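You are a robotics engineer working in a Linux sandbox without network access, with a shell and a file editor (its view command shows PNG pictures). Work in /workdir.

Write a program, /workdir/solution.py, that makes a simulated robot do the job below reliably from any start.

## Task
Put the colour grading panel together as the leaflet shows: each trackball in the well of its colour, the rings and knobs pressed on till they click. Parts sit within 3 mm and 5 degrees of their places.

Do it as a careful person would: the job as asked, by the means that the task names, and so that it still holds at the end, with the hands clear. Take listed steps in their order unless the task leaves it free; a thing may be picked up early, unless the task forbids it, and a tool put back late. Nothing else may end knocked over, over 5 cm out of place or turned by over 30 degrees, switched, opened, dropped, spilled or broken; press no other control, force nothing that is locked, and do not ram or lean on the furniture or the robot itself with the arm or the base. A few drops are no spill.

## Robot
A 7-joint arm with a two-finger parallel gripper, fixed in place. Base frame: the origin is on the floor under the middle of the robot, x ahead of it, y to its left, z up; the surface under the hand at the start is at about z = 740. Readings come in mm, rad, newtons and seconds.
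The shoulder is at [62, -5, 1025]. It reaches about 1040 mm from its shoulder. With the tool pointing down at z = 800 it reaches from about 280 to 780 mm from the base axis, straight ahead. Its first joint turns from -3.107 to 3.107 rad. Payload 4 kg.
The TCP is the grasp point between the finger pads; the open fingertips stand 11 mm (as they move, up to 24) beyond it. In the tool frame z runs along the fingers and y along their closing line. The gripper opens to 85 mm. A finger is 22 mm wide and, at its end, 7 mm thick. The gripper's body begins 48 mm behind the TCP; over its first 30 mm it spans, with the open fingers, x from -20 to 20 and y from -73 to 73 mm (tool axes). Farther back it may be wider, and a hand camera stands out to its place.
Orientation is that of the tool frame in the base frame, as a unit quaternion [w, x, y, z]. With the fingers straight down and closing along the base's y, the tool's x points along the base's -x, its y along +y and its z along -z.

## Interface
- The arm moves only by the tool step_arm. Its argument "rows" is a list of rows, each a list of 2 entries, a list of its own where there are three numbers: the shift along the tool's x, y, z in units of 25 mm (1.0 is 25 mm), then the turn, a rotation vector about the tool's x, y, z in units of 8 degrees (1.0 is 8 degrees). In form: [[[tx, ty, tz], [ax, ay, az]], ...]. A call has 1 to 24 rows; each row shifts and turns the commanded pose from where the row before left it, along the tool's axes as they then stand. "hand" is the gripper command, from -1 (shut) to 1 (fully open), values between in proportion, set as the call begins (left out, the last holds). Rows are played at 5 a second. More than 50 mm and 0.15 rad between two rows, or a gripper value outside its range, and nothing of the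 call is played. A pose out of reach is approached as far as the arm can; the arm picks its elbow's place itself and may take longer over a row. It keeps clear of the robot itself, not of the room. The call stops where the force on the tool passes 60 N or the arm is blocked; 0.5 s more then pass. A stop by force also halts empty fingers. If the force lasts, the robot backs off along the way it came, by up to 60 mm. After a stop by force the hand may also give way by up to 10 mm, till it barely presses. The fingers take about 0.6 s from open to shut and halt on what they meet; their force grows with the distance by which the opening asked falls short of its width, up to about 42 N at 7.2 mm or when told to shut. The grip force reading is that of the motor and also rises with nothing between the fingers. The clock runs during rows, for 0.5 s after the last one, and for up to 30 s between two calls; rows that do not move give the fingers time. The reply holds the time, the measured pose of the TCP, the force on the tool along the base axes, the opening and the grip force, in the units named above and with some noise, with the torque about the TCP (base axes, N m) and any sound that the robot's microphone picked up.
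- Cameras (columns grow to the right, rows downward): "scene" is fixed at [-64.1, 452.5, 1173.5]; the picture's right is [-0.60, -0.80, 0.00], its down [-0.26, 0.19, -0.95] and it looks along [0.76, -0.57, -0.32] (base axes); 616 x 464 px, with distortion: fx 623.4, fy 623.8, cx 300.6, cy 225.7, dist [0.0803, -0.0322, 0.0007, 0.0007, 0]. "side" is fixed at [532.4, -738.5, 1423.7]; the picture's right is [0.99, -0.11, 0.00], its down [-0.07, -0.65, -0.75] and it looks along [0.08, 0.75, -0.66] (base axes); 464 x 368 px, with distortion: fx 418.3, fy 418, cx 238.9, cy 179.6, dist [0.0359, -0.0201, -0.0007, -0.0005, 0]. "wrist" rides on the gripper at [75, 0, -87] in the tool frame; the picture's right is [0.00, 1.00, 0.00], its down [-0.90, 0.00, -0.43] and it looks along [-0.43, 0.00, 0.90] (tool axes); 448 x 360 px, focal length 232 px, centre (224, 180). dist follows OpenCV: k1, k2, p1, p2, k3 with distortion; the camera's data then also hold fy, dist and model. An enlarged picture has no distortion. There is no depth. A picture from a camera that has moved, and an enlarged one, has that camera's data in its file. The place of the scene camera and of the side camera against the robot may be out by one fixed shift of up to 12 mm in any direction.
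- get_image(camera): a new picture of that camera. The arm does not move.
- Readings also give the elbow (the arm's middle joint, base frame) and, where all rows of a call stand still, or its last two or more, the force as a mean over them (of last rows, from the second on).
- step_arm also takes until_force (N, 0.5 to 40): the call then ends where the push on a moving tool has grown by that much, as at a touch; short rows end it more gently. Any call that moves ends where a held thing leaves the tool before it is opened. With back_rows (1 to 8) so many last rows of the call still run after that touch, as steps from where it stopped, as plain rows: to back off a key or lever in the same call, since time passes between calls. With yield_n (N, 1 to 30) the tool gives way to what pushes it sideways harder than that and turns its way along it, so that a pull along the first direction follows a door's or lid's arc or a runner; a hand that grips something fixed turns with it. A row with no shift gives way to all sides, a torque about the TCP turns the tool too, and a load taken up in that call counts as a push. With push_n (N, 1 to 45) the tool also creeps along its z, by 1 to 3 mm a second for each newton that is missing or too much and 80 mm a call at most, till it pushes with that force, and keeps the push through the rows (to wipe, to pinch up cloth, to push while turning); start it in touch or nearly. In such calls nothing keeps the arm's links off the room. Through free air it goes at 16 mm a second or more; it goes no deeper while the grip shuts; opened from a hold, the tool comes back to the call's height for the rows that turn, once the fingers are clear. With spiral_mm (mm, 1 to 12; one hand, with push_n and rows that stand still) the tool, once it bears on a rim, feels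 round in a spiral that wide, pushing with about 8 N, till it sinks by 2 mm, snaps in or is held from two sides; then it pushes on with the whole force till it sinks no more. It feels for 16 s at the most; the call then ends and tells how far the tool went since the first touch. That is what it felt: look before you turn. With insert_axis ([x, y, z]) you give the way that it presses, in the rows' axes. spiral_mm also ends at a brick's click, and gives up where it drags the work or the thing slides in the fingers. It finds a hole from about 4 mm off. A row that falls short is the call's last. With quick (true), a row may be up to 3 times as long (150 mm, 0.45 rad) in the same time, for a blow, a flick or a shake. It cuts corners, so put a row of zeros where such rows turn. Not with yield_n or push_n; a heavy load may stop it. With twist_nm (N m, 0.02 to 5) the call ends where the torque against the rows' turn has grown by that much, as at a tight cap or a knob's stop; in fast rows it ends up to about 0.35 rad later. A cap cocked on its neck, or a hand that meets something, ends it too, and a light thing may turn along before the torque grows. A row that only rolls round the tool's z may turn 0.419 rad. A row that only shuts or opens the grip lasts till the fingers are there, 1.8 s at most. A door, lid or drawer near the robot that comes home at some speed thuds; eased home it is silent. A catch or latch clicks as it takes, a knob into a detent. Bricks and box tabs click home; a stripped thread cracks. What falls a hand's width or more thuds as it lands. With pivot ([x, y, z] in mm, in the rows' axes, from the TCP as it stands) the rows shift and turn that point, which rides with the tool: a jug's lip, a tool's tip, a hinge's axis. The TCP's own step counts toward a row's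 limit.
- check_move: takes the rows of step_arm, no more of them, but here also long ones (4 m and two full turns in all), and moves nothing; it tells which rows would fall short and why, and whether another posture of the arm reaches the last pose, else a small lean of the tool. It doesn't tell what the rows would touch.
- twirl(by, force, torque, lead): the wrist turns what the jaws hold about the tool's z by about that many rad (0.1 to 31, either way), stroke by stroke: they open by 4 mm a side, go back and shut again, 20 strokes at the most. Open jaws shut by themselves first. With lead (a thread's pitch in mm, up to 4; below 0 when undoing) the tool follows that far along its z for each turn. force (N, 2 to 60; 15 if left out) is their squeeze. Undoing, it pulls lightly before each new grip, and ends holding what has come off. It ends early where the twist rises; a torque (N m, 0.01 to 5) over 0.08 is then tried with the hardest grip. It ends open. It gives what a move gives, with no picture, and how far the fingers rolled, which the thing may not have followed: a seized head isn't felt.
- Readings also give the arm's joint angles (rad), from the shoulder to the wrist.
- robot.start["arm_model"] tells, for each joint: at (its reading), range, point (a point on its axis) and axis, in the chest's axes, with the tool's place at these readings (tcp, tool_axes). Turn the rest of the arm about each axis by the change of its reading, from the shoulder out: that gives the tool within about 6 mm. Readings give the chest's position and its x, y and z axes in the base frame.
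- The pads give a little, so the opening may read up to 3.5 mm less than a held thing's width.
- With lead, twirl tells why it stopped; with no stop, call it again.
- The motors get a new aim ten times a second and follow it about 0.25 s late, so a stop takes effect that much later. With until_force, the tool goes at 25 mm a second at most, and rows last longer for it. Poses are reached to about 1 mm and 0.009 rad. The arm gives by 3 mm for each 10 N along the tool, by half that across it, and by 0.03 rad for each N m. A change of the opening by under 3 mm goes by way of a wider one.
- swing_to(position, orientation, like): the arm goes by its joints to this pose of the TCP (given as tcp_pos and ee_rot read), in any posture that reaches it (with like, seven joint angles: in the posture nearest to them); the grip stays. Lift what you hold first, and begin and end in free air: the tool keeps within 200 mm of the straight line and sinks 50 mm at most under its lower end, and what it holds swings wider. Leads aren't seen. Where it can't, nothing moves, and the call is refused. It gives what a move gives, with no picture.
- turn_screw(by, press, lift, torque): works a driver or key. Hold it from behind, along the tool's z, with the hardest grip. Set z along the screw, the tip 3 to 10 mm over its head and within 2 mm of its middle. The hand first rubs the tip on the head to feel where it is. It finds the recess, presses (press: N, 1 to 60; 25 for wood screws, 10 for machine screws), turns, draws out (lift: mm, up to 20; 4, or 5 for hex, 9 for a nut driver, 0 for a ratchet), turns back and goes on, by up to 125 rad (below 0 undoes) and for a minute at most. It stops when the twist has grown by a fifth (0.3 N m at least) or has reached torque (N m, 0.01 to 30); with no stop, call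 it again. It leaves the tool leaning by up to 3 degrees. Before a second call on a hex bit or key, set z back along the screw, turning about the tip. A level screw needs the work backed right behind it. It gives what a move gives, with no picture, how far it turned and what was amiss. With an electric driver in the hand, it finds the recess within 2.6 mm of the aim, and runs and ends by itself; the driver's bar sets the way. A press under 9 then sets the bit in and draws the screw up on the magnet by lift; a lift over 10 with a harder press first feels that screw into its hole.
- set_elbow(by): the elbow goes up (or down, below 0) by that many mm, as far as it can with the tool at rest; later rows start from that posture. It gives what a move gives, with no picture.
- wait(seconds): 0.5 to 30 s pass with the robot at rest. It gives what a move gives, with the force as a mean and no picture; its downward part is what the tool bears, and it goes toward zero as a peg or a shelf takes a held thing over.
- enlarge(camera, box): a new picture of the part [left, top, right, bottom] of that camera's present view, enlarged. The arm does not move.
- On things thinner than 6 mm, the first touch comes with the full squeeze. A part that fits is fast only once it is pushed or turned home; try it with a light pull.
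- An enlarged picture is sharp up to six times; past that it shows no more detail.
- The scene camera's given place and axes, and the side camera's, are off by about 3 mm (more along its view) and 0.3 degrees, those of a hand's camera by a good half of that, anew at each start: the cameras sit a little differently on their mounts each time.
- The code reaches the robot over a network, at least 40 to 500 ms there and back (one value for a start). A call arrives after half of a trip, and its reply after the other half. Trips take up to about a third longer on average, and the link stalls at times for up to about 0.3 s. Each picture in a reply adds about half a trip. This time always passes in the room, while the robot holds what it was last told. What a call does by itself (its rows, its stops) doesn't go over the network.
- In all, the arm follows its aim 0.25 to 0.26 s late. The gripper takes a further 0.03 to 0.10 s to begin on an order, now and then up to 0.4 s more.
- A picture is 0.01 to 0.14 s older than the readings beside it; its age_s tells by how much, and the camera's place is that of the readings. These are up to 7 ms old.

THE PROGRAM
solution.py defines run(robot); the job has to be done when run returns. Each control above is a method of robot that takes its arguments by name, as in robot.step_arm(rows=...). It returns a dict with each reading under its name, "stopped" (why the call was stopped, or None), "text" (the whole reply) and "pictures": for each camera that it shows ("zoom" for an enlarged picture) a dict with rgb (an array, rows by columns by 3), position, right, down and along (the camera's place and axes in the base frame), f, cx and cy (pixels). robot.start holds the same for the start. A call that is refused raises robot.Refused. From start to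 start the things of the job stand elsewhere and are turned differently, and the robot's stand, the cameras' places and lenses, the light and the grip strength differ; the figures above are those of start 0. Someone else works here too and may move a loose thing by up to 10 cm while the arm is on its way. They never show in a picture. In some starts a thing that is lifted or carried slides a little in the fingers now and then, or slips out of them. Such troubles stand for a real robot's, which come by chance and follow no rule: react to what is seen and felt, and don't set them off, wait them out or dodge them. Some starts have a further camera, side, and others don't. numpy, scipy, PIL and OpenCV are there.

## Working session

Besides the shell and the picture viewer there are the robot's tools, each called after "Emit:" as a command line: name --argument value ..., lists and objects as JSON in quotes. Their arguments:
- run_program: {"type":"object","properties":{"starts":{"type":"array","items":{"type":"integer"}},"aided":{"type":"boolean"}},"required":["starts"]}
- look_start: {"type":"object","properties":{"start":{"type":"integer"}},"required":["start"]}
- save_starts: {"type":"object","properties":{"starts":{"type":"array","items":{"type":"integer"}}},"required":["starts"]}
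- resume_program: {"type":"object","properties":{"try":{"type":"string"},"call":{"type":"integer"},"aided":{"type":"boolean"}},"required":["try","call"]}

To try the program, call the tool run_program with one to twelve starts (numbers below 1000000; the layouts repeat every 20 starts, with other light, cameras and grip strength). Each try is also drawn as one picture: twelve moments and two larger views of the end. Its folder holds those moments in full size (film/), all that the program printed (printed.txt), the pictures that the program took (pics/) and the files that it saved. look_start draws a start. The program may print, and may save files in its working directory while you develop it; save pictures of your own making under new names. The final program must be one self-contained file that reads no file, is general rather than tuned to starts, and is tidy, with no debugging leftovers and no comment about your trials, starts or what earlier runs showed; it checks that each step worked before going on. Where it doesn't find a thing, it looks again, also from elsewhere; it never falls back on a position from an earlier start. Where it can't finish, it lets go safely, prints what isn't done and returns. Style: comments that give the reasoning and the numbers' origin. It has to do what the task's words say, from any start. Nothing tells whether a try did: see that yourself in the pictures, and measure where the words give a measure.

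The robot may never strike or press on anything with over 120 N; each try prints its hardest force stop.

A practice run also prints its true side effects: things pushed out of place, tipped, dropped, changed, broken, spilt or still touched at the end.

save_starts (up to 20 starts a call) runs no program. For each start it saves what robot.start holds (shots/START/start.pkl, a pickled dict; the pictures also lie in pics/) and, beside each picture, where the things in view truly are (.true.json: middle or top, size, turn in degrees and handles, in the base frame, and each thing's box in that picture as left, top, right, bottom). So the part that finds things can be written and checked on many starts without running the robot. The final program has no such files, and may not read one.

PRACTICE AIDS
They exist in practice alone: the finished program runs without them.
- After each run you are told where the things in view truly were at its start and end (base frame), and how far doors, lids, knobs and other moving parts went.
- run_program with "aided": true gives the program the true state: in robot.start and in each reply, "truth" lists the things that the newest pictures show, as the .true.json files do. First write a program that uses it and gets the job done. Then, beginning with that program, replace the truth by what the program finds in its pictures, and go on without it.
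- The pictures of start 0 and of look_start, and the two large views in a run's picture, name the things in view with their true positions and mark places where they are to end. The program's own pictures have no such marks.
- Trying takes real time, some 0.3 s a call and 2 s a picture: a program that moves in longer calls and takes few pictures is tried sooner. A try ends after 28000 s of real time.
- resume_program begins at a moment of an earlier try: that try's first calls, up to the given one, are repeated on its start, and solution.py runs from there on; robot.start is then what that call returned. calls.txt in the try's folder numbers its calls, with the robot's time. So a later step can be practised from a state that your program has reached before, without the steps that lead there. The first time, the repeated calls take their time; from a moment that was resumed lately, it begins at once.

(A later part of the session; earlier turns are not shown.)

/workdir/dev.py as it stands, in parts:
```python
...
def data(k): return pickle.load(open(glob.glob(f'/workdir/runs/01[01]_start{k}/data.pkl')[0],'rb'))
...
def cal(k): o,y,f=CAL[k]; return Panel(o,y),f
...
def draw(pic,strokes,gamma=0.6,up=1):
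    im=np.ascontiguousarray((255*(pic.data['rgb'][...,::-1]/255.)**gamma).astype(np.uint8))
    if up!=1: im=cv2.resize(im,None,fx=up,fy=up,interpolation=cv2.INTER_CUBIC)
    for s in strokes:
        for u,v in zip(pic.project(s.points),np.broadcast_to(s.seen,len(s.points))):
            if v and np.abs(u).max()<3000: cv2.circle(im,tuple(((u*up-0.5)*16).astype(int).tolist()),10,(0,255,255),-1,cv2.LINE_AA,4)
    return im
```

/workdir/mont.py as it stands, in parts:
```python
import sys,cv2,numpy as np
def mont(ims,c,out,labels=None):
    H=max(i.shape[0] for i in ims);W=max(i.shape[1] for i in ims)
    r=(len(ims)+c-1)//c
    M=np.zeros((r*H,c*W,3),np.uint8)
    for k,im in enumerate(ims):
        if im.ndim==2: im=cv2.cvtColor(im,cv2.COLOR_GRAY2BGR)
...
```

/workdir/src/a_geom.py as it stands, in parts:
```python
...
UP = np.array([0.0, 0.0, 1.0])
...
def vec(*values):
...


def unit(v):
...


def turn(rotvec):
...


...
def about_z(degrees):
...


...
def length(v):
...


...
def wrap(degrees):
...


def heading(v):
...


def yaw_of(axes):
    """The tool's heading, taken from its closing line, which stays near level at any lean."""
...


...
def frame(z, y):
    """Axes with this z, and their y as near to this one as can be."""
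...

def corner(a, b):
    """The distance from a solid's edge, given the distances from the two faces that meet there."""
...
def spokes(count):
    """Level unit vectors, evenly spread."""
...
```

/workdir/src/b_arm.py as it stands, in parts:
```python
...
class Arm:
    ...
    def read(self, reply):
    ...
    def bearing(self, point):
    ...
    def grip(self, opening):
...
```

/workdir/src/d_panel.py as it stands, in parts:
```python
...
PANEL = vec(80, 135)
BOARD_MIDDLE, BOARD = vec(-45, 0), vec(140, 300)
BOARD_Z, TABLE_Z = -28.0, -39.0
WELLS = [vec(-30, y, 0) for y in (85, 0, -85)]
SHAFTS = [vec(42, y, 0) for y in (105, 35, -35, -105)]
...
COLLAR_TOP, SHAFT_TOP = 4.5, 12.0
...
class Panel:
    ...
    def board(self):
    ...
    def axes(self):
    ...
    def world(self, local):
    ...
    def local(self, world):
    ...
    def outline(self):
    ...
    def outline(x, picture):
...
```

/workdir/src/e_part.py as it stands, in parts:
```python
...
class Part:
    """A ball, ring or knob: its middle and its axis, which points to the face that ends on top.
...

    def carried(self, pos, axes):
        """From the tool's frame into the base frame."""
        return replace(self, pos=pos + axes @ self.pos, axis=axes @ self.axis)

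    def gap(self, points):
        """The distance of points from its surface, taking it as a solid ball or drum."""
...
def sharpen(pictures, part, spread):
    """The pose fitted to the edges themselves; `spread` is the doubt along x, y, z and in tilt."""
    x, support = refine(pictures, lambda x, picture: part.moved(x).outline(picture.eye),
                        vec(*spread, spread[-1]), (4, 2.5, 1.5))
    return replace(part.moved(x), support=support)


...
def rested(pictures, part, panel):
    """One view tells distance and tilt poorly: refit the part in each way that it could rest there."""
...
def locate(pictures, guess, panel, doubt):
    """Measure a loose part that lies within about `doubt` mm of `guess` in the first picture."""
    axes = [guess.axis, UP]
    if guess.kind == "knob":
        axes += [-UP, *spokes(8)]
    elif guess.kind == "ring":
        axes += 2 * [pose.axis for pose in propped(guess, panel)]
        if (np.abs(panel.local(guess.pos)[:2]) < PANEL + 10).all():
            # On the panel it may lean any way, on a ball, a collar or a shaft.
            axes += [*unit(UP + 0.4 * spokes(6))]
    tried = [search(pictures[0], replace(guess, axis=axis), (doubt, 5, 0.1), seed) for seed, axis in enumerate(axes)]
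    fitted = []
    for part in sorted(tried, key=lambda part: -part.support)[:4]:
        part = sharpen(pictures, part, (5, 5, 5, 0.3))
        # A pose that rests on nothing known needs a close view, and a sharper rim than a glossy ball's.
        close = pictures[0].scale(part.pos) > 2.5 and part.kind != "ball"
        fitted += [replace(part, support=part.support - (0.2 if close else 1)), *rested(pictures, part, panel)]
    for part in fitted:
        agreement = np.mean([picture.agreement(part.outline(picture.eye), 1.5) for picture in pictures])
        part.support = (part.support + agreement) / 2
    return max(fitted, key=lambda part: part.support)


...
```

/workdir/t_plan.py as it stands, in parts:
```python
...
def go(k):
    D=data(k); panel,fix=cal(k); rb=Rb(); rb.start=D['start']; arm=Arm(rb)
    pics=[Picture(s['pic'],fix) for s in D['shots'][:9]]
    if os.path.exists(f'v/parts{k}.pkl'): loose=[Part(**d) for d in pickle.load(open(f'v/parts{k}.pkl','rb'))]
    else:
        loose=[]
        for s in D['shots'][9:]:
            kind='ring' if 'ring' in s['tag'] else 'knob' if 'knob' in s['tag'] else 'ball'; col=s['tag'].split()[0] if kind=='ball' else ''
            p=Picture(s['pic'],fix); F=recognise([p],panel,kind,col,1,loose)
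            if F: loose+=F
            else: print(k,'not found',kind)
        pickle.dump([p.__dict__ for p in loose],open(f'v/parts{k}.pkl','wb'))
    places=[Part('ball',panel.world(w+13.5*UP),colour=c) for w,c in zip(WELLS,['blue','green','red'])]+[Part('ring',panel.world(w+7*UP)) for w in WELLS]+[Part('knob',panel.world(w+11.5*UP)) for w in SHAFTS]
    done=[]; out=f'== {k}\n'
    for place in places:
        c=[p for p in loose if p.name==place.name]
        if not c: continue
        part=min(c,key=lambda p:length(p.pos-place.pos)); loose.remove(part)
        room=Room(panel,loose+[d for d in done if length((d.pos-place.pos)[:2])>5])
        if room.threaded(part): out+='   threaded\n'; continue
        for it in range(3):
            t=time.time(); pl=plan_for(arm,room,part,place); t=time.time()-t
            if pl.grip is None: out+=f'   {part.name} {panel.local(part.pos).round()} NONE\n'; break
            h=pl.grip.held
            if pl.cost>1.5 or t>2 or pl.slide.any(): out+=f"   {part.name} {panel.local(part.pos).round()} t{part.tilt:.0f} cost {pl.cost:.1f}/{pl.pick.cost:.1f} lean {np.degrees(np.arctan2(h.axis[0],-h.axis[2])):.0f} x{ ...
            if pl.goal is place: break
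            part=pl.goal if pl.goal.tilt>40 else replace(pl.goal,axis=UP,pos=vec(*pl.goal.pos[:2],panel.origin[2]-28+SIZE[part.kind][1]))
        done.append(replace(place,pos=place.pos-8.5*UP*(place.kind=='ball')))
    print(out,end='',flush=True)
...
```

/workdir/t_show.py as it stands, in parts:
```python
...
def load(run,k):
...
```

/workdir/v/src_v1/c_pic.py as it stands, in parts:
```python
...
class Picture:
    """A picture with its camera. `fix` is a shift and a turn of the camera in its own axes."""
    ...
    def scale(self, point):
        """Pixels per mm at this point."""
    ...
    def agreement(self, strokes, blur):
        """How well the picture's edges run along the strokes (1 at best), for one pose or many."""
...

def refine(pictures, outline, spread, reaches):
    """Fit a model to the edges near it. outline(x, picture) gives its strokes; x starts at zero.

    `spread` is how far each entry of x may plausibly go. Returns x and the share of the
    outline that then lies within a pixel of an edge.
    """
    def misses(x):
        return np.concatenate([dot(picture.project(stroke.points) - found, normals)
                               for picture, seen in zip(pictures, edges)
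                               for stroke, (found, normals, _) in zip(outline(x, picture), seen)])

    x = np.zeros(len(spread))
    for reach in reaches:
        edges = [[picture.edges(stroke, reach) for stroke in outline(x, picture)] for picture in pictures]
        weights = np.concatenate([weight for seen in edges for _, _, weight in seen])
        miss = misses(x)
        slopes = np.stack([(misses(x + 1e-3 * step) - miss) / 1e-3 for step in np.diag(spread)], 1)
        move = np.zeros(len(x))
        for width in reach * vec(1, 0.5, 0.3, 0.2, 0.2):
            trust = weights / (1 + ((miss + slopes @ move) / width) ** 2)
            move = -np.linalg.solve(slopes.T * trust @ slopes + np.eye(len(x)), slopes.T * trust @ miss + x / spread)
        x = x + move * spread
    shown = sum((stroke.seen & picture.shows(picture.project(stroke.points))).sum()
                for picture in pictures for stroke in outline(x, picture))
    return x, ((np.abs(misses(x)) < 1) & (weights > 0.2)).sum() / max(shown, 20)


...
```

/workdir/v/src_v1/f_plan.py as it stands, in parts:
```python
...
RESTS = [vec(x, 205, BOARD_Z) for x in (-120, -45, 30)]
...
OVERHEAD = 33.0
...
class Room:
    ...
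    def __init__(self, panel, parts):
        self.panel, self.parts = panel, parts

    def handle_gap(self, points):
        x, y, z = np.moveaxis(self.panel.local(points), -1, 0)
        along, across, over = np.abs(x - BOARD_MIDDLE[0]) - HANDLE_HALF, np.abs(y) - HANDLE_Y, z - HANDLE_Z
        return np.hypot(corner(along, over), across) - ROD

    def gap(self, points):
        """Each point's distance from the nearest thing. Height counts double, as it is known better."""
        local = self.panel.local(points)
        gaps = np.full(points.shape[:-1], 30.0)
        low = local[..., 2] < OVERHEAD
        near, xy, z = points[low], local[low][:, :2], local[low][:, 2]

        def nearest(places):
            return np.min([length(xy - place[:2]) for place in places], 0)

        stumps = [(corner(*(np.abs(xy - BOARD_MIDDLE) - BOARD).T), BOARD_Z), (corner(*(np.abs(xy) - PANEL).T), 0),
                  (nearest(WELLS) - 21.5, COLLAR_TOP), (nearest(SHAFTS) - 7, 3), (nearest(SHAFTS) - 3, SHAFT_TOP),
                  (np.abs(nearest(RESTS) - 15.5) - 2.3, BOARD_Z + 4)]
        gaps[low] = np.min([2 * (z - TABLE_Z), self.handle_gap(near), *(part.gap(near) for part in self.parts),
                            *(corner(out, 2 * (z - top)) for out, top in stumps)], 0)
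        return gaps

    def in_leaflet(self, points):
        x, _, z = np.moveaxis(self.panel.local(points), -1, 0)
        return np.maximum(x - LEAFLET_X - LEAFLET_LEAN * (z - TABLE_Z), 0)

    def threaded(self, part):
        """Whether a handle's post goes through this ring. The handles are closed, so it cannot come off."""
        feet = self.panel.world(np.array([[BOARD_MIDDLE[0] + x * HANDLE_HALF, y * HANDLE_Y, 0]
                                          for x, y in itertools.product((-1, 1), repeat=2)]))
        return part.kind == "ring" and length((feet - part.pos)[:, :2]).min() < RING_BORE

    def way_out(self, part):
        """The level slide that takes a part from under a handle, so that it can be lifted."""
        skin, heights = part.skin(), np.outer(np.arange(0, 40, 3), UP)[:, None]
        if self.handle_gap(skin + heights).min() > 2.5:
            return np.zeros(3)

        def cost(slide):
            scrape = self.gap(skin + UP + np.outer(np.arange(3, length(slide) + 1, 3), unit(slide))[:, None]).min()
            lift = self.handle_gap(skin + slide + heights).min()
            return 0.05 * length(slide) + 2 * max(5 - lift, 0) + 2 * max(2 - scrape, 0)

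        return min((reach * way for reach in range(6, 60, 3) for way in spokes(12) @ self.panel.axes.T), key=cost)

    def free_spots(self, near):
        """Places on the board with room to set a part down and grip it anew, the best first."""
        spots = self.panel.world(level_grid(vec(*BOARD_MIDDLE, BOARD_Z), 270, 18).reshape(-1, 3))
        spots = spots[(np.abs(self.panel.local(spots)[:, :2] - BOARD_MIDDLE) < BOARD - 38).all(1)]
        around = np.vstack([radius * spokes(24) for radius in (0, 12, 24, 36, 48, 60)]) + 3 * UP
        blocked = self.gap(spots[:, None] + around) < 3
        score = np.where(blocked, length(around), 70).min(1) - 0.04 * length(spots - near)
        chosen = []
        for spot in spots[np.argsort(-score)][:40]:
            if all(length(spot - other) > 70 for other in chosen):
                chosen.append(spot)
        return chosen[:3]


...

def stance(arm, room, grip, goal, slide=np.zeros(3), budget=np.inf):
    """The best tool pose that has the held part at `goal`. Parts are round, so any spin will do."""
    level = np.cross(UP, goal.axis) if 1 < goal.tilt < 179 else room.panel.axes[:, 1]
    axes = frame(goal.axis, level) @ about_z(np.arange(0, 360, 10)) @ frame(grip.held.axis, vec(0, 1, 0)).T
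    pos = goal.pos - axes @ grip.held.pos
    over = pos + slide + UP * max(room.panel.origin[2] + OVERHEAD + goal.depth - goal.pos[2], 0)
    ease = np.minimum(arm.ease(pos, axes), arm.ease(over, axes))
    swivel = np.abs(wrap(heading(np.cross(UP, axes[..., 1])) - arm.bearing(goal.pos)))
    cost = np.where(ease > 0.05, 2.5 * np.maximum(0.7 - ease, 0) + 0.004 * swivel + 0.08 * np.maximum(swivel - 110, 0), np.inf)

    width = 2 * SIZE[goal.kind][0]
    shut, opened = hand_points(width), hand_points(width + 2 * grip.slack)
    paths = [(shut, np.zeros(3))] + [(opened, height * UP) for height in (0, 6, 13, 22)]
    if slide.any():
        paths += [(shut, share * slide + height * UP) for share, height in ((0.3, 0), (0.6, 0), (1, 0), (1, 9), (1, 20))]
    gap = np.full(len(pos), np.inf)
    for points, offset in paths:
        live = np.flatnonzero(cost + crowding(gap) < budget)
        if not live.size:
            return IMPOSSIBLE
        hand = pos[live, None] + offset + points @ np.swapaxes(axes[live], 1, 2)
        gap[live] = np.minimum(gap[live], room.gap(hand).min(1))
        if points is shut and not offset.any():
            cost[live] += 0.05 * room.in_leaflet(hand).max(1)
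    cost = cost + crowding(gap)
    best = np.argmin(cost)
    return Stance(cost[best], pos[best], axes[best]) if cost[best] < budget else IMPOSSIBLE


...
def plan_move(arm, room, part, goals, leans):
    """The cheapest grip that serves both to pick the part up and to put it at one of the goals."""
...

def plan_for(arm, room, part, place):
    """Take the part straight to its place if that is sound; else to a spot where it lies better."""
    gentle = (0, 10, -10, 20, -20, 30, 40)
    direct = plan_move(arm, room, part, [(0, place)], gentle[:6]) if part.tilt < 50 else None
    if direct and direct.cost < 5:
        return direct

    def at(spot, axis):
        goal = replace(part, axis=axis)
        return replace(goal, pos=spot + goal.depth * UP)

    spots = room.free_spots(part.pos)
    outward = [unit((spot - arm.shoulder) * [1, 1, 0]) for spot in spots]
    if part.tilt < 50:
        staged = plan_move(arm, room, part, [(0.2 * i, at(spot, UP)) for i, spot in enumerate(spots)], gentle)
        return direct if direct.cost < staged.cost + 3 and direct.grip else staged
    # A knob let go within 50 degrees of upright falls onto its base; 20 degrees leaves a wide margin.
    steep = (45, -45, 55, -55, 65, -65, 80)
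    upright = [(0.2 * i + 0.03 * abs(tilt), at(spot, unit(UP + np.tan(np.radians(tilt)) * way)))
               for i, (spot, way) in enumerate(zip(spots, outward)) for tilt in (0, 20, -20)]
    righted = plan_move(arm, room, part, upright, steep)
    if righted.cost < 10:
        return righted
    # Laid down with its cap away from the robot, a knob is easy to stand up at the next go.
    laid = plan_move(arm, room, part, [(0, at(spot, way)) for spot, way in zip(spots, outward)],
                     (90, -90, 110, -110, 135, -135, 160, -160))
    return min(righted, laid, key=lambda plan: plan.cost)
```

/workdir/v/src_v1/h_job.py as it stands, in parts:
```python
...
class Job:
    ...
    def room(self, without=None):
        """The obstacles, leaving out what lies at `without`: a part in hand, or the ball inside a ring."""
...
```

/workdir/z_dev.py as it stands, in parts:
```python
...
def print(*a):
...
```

```bash
cd /workdir && cat > t_dbg.py <<'E'
from dev import *
ims=[]
for k in (3,17):
    D=data(k); panel,fix=cal(k); off=panel.origin-D['board']-[45,0,28]
    for s in D['shots'][9:]:
        if 'ring' not in s['tag']: continue
        t=min([t for t in s['truth'] if t['name']==s['tag']],key=lambda t:np.linalg.norm(t['centre']-s['P']))
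        if t['tilt']<5: continue
        c=vec(*t['centre'])+off; pic=Picture(s['pic'],fix)
        p=locate([pic],Part('ring',c),panel,2.5)
        print(k,'true',panel.local(c),t['tilt'],'got',panel.local(p.pos),p.axis,round(p.support,2))
        for q in rested([pic],p,panel): print('    ',panel.local(q.pos),q.axis,round(q.support,2),pic.agreement(q.outline(pic.eye),1.5).round(2))
        ims.append(draw(pic,p.outline(pic.eye)))
mont(ims,3,'v/a.png')
E
python t_dbg.py
```

```text
3 true [ -44.17 -301.98  -22.  ] 22 got [ -43.51 -303.37  -20.13] [ 0.01 -0.36  0.93] 0.71
     [ -44.14 -302.75  -21.25] [-0.  0.  1.] 0.42 0.61
     [ -43.62 -302.9   -22.26] [ 0.01 -0.36  0.93] 0.41 0.81
     [ -43.6  -302.86  -21.88] [ 0.   -0.37  0.93] 0.52 0.83
17 true [-188.95 -150.06  -22.  ] 21 got [-189.   -149.89  -22.3 ] [-0.36  0.    0.93] 0.7
     [-189.   -149.89  -22.3 ] [-0.36  0.    0.93] 0.56 0.74
     [-185.19 -152.92  -11.3 ] [-0.36  0.    0.93] 0.21 0.3
     [-189.   -149.89  -22.3 ] [-0.36  0.    0.93] 0.66 0.74
17 true [ 110.07 -213.96  -25.  ] 15 got [ 109.88 -214.17  -23.38] [ 0.24 -0.02  0.97] 0.7
     [ 109.41 -214.    -25.49] [ 0.24 -0.02  0.97] 0.3 0.8
     [ 109.44 -214.08  -24.91] [ 0.26 -0.    0.97] 0.5 0.83
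```

```bash
cd /workdir && python - <<'E'
def sub(f,a,b,n=1):
    s=open('src/'+f).read()
    assert s.count(a)>=1,(f,a)
    open('src/'+f,'w').write(s.replace(a,b))
sub('c_pic.py','def refine(pictures, outline, spread, reaches):','def refine(pictures, outline, spread, reaches, near=1.0):')
sub('c_pic.py','outline that then lies within a pixel of an edge.','outline that then lies within `near` px of an edge.')
sub('c_pic.py','(np.abs(misses(x)) < 1)','(np.abs(misses(x)) < near)')
sub('e_part.py','''                        vec(*spread, spread[-1]), (4, 2.5, 1.5))''','''                        vec(*spread, spread[-1]), (4, 2.5, 1.5), max(1, 0.35 * pictures[0].scale(part.pos)))''')
E
OMP_NUM_THREADS=1 python t_close.py ring,knob,ball & OMP_NUM_THREADS=1 python t_dbg.py; wait; OMP_NUM_THREADS=1 python t_find.py
```

```text
3 true [ -44.17 -301.98  -22.  ] 22 got [ -43.55 -303.36  -20.16] [ 0.01 -0.36  0.93] 0.76
     [ -44.14 -302.75  -21.25] [-0. -0.  1.] 0.53 0.61
     [ -43.67 -302.91  -22.3 ] [ 0.01 -0.36  0.93] 0.51 0.81
     [ -43.6  -302.86  -21.88] [ 0.   -0.37  0.93] 0.59 0.83
17 true [-188.95 -150.06  -22.  ] 21 got [-189.   -149.89  -22.3 ] [-0.36  0.    0.93] 0.72
     [-189.   -149.89  -22.3 ] [-0.36  0.    0.93] 0.59 0.74
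     [-185.19 -152.92  -11.3 ] [-0.36  0.    0.93] 0.3 0.3
     [-189.   -149.89  -22.3 ] [-0.36  0.    0.93] 0.7 0.74
17 true [ 110.07 -213.96  -25.  ] 15 got [ 109.93 -214.18  -23.35] [ 0.26 -0.03  0.97] 0.82
     [ 109.43 -213.98  -25.02] [ 0.26 -0.03  0.97] 0.66 0.83
     [ 109.44 -214.08  -24.91] [ 0.26 -0.    0.97] 0.72 0.83
3 ring [ 0.67 -1.34  1.52] 20.1 22 0.76
3 knob [0.58 1.3  0.2 ] 90.0 90 0.74
6 knob [ 3.47 -1.32  6.79] 91.0 90 0.81
10 knob [ 0.27 -0.14  1.38] 90.0 89 1.0
12 ring [0.2  0.06 0.53] 3.3 0 0.76
17 ring [-0.14 -0.22  1.67] 14.9 15 0.82
ball 48 [ 0.04  0.03 -0.    0.    0.87  0.21] [ 0.22  0.22  0.   18.85  0.05  0.06]
knob 64 [-0.03  0.02 -0.5   0.    0.99  1.58] [0.49 0.31 0.94 0.21 0.06 0.22]
ring 48 [-0.03 -0.02 -0.25  0.    0.82  0.46] [0.26 0.3  0.43 0.58 0.05 0.25]
1: rB 0.76 |  ;; gB 0.78 |  ;; bB 0.80 |  ;; R 0.87 0.86 0.83 |  ;; K 0.99 0.99 0.99 0.98 |  ;;  12
0: rB 0.81 |  ;; gB 0.74 |  ;; bB 0.72 |  ;; R 0.83 0.83 0.77 |  ;; K 0.98 0.97 0.96 0.91 |  ;;  13
2: rB 0.67 |  ;; gB 0.74 |  ;; bB 0.67 |  ;; R 0.83 0.83(4) 0.79 |  ;; K 0.98 0.98 0.97 0.96 |  ;;  17
3: rB 0.70 |  ;; gB 0.68 |  ;; bB 0.69(3) |  ;; R 0.82 0.80 0.67 |  ;; K 0.99 0.97 0.95 MISS |  ;;  22
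5: rB 0.69 |  ;; gB 0.51 |  ;; bB 0.79 |  ;; R 0.82 0.75 0.72 |  ;; K 0.97 0.97 0.94 0.92 |  ;;  16
6: rB 0.77(4) |  ;; gB 0.81 |  ;; bB 0.78 |  ;; R 0.87 0.86 0.81 |  ;; K 0.99 0.99 0.98 0.98 |  ;;  13
7: rB 0.69 |  ;; gB 0.71 |  ;; bB 0.72 |  ;; R 0.88 0.81 0.77 |  ;; K 0.98 0.97 0.97 0.96 |  ;;  15
8: rB 0.77 |  ;; gB 0.68 |  ;; bB 0.70 |  ;; R 0.87 0.86 0.77 |  ;; K 0.98 0.97 0.96 0.92 |  ;;  13
12: rB 0.78 |  ;; gB 0.65 |  ;; bB 0.80 |  ;; R 0.86 0.86 0.83 |  ;; K 0.98 0.98 0.96 0.84 |  ;;  15
10: rB 0.72 |  ;; gB 0.69 |  ;; bB 0.72 |  ;; R 0.84 0.82 0.81 |  ;; K 0.95 0.95 0.94 0.93 |  ;;  16
13: rB 0.69 |  ;; gB 0.75 |  ;; bB 0.46(5) |  ;; R 0.90 0.86 0.85 |  ;; K 1.00 0.99 0.97 0.94 |  ;;  13
14: rB 0.70 |  ;; gB 0.68 |  ;; bB 0.69 |  ;; R 0.85 0.78 0.73 |  ;; K 0.82 0.81 0.77 0.69 |  ;;  25
15: rB 0.69 |  ;; gB 0.65 |  ;; bB 0.65 |  ;; R 0.86 0.77 0.75 |  ;; K 0.88 0.83 0.78 0.77 |  ;;  22
16: rB 0.77 |  ;; gB 0.72 |  ;; bB 0.77 |  ;; R 0.80(6) 0.79 0.74 |  ;; K 0.97 0.97 0.96 0.95 |  ;;  12
17: rB 0.73 |  ;; gB 0.70 |  ;; bB 0.77 |  ;; R 0.81 0.79(3) 0.76 |  ;; K 0.99 0.98 0.93 0.88 |  ;;  13
18: rB 0.75 |  ;; gB 0.83 |  ;; bB 0.78 |  ;; R 0.88 0.85 0.84(3) |  ;; K 0.99 0.98 0.98 0.97 |  ;;  11
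```

```bash
cd /workdir && sed -i 's/part.support - (0.2 if close else 1)/part.support - (0.35 if close else 1)/' src/e_part.py && OMP_NUM_THREADS=1 python t_close.py ring,knob && python - <<'E'
from t_show import *
D,P,fix=load('013',5)
for i,at in ((24,vec(-201.3,-226.1,-25.4)),(23,vec(-30,85,7)),(30,vec(-30,0,20)),(31,vec(-30,0,20))):
    pic=Picture(D['pics'][i]['pic'],fix)
    p=locate([pic],Part('ring',P.world(at)),P,2.5); print(i,P.local(p.pos),p.tilt,p.support)
E
```

```text
3 knob [0.58 1.3  0.2 ] 90.0 90 0.74
knob 64 [-0.03  0.02 -0.5   0.    0.99  1.6 ] [0.24 0.27 0.22 0.17 0.06 0.2 ]
ring 48 [-0.03 -0.02 -0.25  0.    0.82  0.47] [0.27 0.26 0.24 0.19 0.05 0.24]
24 [-201.14 -226.41  -25.19] 14.534031663967303 0.6720934385487103
23 [-29.87  84.77   6.75] 0.0 0.8449924336304367
30 [-32.17   1.79  21.51] 0.6439790640793597 0.633234343450619
31 [-32.17   1.95  21.48] 1.353180156943514 0.6771650369033225
```

```bash
cd /workdir && python - <<'E'
def sub(f,a,b,n=1):
    s=open('src/'+f).read()
    assert s.count(a)>=1,(f,a)
    open('src/'+f,'w').write(s.replace(a,b))
f='f_plan.py'
sub(f,"self.panel, self.parts = panel, parts","self.panel, self.board, self.parts = panel, panel.board, parts")
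sub(f,"x, y, z = np.moveaxis(self.panel.local(points), -1, 0)","x, y, z = np.moveaxis(self.board.local(points), -1, 0)")
sub(f,"x, _, z = np.moveaxis(self.panel.local(points), -1, 0)","x, _, z = np.moveaxis(self.board.local(points), -1, 0)")
s=open('src/'+f).read()
a=s.index('        local = self.panel.local(points)\n'); b=s.index('    def in_leaflet')
s=s[:a]+'''        gaps = np.full(points.shape[:-1], 30.0)
        low = points[..., 2] < self.panel.origin[2] + OVERHEAD
        near = points[low]
        on_board, on_panel = self.board.local(near)[:, :2], self.panel.local(near)[:, :2]
        z = near[:, 2] - self.panel.origin[2]
        rest, well, shaft = (np.min([length(xy - place[:2]) for place in places], 0)
                             for xy, places in ((on_board, RESTS), (on_panel, WELLS), (on_panel, SHAFTS)))
        # Upright solids, each as the level distance from its wall and the height of its top.
        solids = [(corner(*(np.abs(on_board - BOARD_MIDDLE) - BOARD).T), BOARD_Z),
                  (corner(*(np.abs(on_panel) - PANEL).T), 0), (np.abs(rest - 15.5) - 2.3, BOARD_Z + 4),
                  (well - 21.5, COLLAR_TOP), (shaft - 7, 3), (shaft - 3, SHAFT_TOP)]
        gaps[low] = np.min([2 * (z - TABLE_Z), self.handle_gap(near), *(part.gap(near) for part in self.parts),
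                            *(corner(out, 2 * (z - top)) for out, top in solids)], 0)
        return gaps

'''+s[b:]
s=s.replace("feet = self.panel.world(","feet = self.board.world(")
s=s.replace("spokes(12) @ self.panel.axes.T","spokes(12) @ self.board.axes.T")
s=s.replace("spots = self.panel.world(level_grid","spots = self.board.world(level_grid").replace("np.abs(self.panel.local(spots)","np.abs(self.board.local(spots)")
s=s.replace("swivel = np.abs(wrap(heading(np.cross(UP, axes[..., 1])) - arm.bearing(goal.pos)))","swivel = np.abs(wrap(yaw_of(axes) - arm.bearing(goal.pos)))")
s=s.replace("""    cost = np.where(ease > 0.05, 2.5 * np.maximum(0.7 - ease, 0) + 0.004 * swivel + 0.08 * np.maximum(swivel - 110, 0), np.inf)
""","""    strain = 2.5 * np.maximum(0.7 - ease, 0) + 0.004 * swivel + 0.08 * np.maximum(swivel - 110, 0)
    cost = np.where(ease > 0.05, strain, np.inf)
""")
s=s.replace("""        paths += [(shut, share * slide + height * UP) for share, height in ((0.3, 0), (0.6, 0), (1, 0), (1, 9), (1, 20))]
""","""        paths += [(shut, share * slide) for share in (0.3, 0.6, 1)] + [(shut, slide + up * UP) for up in (9, 20)]
""")
a=s.index('def plan_for(')
s=s[:a]+'''def plan_for(arm, room, part, place):
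    """Take the part straight to its place if that is sound; else to a spot where it lies better."""
    gentle = (0, 10, -10, 20, -20, 30, 40)
    direct = plan_move(arm, room, part, [(0, place)], gentle[:6]) if part.tilt < 50 else None
    if direct and direct.cost < 5:
        return direct
    spots = room.free_spots(part.pos)
    if part.tilt < 50:
        staged = plan_move(arm, room, part, [(0.2 * i, part.stood(spot, UP)) for i, spot in enumerate(spots)], gentle)
        return direct if direct.cost < staged.cost + 3 and direct.grip else staged
    # A knob let go within 50 degrees of upright falls onto its base; 35 degrees leaves a fair margin.
    outward = [unit((spot - arm.shoulder) * [1, 1, 0]) for spot in spots]
    upright = [(0.2 * i + 0.03 * abs(tilt), part.stood(spot, unit(UP + np.tan(np.radians(tilt)) * way)))
               for tilt in (0, 20, -20, 35, -35) for i, (spot, way) in enumerate(zip(spots[:2], outward))]
    righted = plan_move(arm, room, part, upright, (45, -45, 55, -55, 65, -65, 80, -80, 90, -90))
    if righted.cost < 10:
        return righted
    # Laid down with its cap away from the robot, a knob is easy to stand up at the next go.
    laid = plan_move(arm, room, part, [(0, part.stood(spot, way)) for spot, way in zip(spots, outward)],
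                     (90, -90, 110, -110, 135, -135, 160, -160))
    return min(righted, laid, key=lambda plan: plan.cost)
'''
open('src/'+f,'w').write(s)
sub('e_part.py','''    def carried(self''','''    def stood(self, spot, axis):
        """Put down on the surface at `spot`, with this axis."""
        turned = replace(self, axis=axis)
        return replace(turned, pos=spot + turned.depth * UP)

    def carried(self''')
E
sed -i 's/if pl.cost>1.5 or t>2 or pl.slide.any()/if pl.cost>3.5 or t>5 or part.tilt>40/' t_plan.py; OMP_NUM_THREADS=1 python t_plan.py
```

```text
== 1
== 2
== 3
== 0
   threaded
   knob [-204.  132.  -30.] t93 cost 6.3/5.1 lean 90 x0 d2.0 s7 yaw 179 slide [0. 0.] ('STAGE', [-135.0, -162.0], 90) 24.2s
   knob [-135. -162.  -18.] t90 cost 3.3/0.3 lean 65 x-3 d2.0 s7 yaw -20 slide [0. 0.] ('STAGE', [-135.0, -162.0], 35) 8.9s
== 5
== 6
   threaded
   knob [  -8. -319.  -22.] t91 cost 2.2/0.3 lean 55 x-6 d3.5 s7 yaw -92 slide [0. 0.] ('STAGE', [-9.0, -234.0], 0) 7.5s
== 7
   red ball [128. -92. -21.] t0 cost 4.6/1.9 lean 10 x-6 d6.0 s7 yaw 0 slide [0. 0.]  3.5s
== 8
   threaded
== 12
   ring [ 112. -208.  -25.] t16 cost 6.1/2.0 lean 40 x-6 d2.5 s7 yaw -19 slide [0. 0.] ('STAGE', [45.0, -198.0], 0) 1.0s
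== 10
   blue ball [127.  33. -21.] t0 cost 3.7/2.5 lean 0 x0 d6.0 s7 yaw -90 slide [0. 0.]  5.3s
   knob [-206.  172.  -28.] t90 cost 7.0/6.2 lean 90 x0 d5.0 s7 yaw 180 slide [0. 0.] ('STAGE', [-135.0, 126.0], 90) 32.0s
   knob [-135.  126.  -18.] t90 cost 4.6/0.3 lean 65 x-3 d2.0 s7 yaw 1 slide [0. 0.] ('STAGE', [-135.0, -162.0], 34) 10.9s
== 13
   knob [-209.   61.  -29.] t93 cost 5.9/4.9 lean 90 x3 d3.5 s7 yaw 173 slide [0. 0.] ('STAGE', [-135.0, -162.0], 90) 21.0s
   knob [-135. -162.  -18.] t90 cost 3.5/0.3 lean 65 x-3 d2.0 s7 yaw -16 slide [0. 0.] ('STAGE', [-81.0, -216.0], 34) 8.4s
== 14
   threaded
== 16
   ring [ 109. -250.  -26.] t13 cost 4.1/0.1 lean 40 x-6 d2.5 s7 yaw -3 slide [0. 0.] ('STAGE', [45.0, -234.0], 0) 0.8s
== 15
   knob [-206.   84.  -29.] t90 cost 6.4/5.6 lean 90 x0 d3.5 s7 yaw 176 slide [0. 0.] ('STAGE', [-135.0, 90.0], 90) 27.5s
   knob [-135.   90.  -18.] t90 cost 5.8/0.0 lean 80 x-6 d3.5 s7 yaw 10 slide [0. 0.] ('STAGE', [-135.0, 18.0], 0) 11.7s
== 17
   ring [ 110. -214.  -23.] t14 cost 3.5/1.0 lean 30 x-6 d2.5 s7 yaw -23 slide [0. 0.]  0.5s
   knob [-205.   58.  -29.] t90 cost 8.9/0.7 lean -80 x6 d2.0 s7 yaw 6 slide [0. 0.] ('STAGE', [-63.0, -198.0], 34) 15.7s
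== 18
   red ball [124. 134. -21.] t0 cost 3.7/2.6 lean 0 x0 d6.0 s7 yaw 0 slide [0. 0.]  3.8s
```

```bash
cd /workdir && python - <<'E'
def sub(f,a,b,n=1):
    s=open('src/'+f).read()
    assert s.count(a)>=1,(f,a)
    open('src/'+f,'w').write(s.replace(a,b))
f='f_plan.py'
sub(f,'''def stance(arm, room, grip, goal, slide=np.zeros(3), budget=np.inf):
    """The best tool pose that has the held part at `goal`. Parts are round, so any spin will do."""
    level = np.cross(UP, goal.axis) if 1 < goal.tilt < 179 else room.panel.axes[:, 1]
    axes = frame(goal.axis, level) @ about_z(np.arange(0, 360, 10)) @ frame(grip.held.axis, vec(0, 1, 0)).T
    pos = goal.pos - axes @ grip.held.pos
''','''def stance(arm, room, grip, goal, slide=None, budget=np.inf):
    """The best tool pose that has the held part at `goal`. Parts are round, so any spin will do.

    With a `slide` (see way_out) the pose is for picking the part up, without one for putting it down.
    """
    spins = about_z(np.arange(0, 360, 10))
    level = np.cross(UP, goal.axis) if 1 < goal.tilt < 179 else room.panel.axes[:, 1]
    axes = frame(goal.axis, level) @ spins @ frame(grip.held.axis, vec(0, 1, 0)).T
    if slide is None:
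        slide = np.zeros(3)
        if 1 < goal.tilt < 50:
            # A part that is to drop onto its base may lean any way: the one that keeps the hand steepest.
            axes = spins @ axes[np.argmin(axes[:, 2, 2])]
    pos = goal.pos - axes @ grip.held.pos
''')
sub(f,'''    outward = [unit((spot - arm.shoulder) * [1, 1, 0]) for spot in spots]
    upright = [(0.2 * i + 0.03 * abs(tilt), part.stood(spot, unit(UP + np.tan(np.radians(tilt)) * way)))
               for tilt in (0, 20, -20, 35, -35) for i, (spot, way) in enumerate(zip(spots[:2], outward))]
''','''    upright = [(0.2 * i + 0.03 * tilt, part.stood(spot, turn(vec(0, np.radians(tilt), 0)) @ UP))
               for tilt in (0, 20, 35) for i, spot in enumerate(spots)]
''')
sub(f,'''    laid = plan_move(arm, room, part, [(0, part.stood(spot, way)) for spot, way in zip(spots, outward)],
                     (90, -90, 110, -110, 135, -135, 160, -160))''','''    lying = [(0, part.stood(spot, unit((spot - arm.shoulder) * [1, 1, 0]))) for spot in spots]
    laid = plan_move(arm, room, part, lying, (90, -90, 110, -110, 135, -135, 160, -160))''')
E
OMP_NUM_THREADS=1 python t_plan.py 0 6 10 13 15 17
```

```text
== 6
   threaded
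   knob [  -8. -319.  -22.] t91 cost 2.0/0.3 lean 55 x-3 d5.0 s7 yaw -92 slide [0. 0.] ('STAGE', [-9.0, -234.0], 19) 6.0s
== 0
   threaded
   knob [-204.  132.  -30.] t93 cost 3.5/0.1 lean -90 x6 d5.0 s7 yaw -0 slide [0. 0.] ('STAGE', [-135.0, -162.0], 34) 7.0s
== 13
   knob [-209.   61.  -29.] t93 cost 2.8/0.1 lean -90 x6 d5.0 s7 yaw -6 slide [0. 0.] ('STAGE', [-63.0, -198.0], 34) 6.7s
== 10
   blue ball [127.  33. -21.] t0 cost 3.7/2.5 lean 0 x0 d6.0 s7 yaw -90 slide [0. 0.]  3.5s
   knob [-206.  172.  -28.] t90 cost 2.8/0.0 lean -90 x6 d5.0 s7 yaw -0 slide [0. 0.] ('STAGE', [-135.0, -162.0], 34) 6.4s
== 17
   ring [ 110. -214.  -23.] t14 cost 3.5/1.0 lean 30 x-6 d2.5 s7 yaw -23 slide [0. 0.]  0.5s
   knob [-205.   58.  -29.] t90 cost 2.7/0.1 lean -90 x6 d3.5 s7 yaw 6 slide [0. 0.] ('STAGE', [-135.0, -162.0], 34) 4.9s
== 15
   knob [-206.   84.  -29.] t90 cost 3.2/0.3 lean -80 x0 d2.0 s7 yaw -4 slide [0. 0.] ('STAGE', [-135.0, 90.0], 34) 7.4s
```

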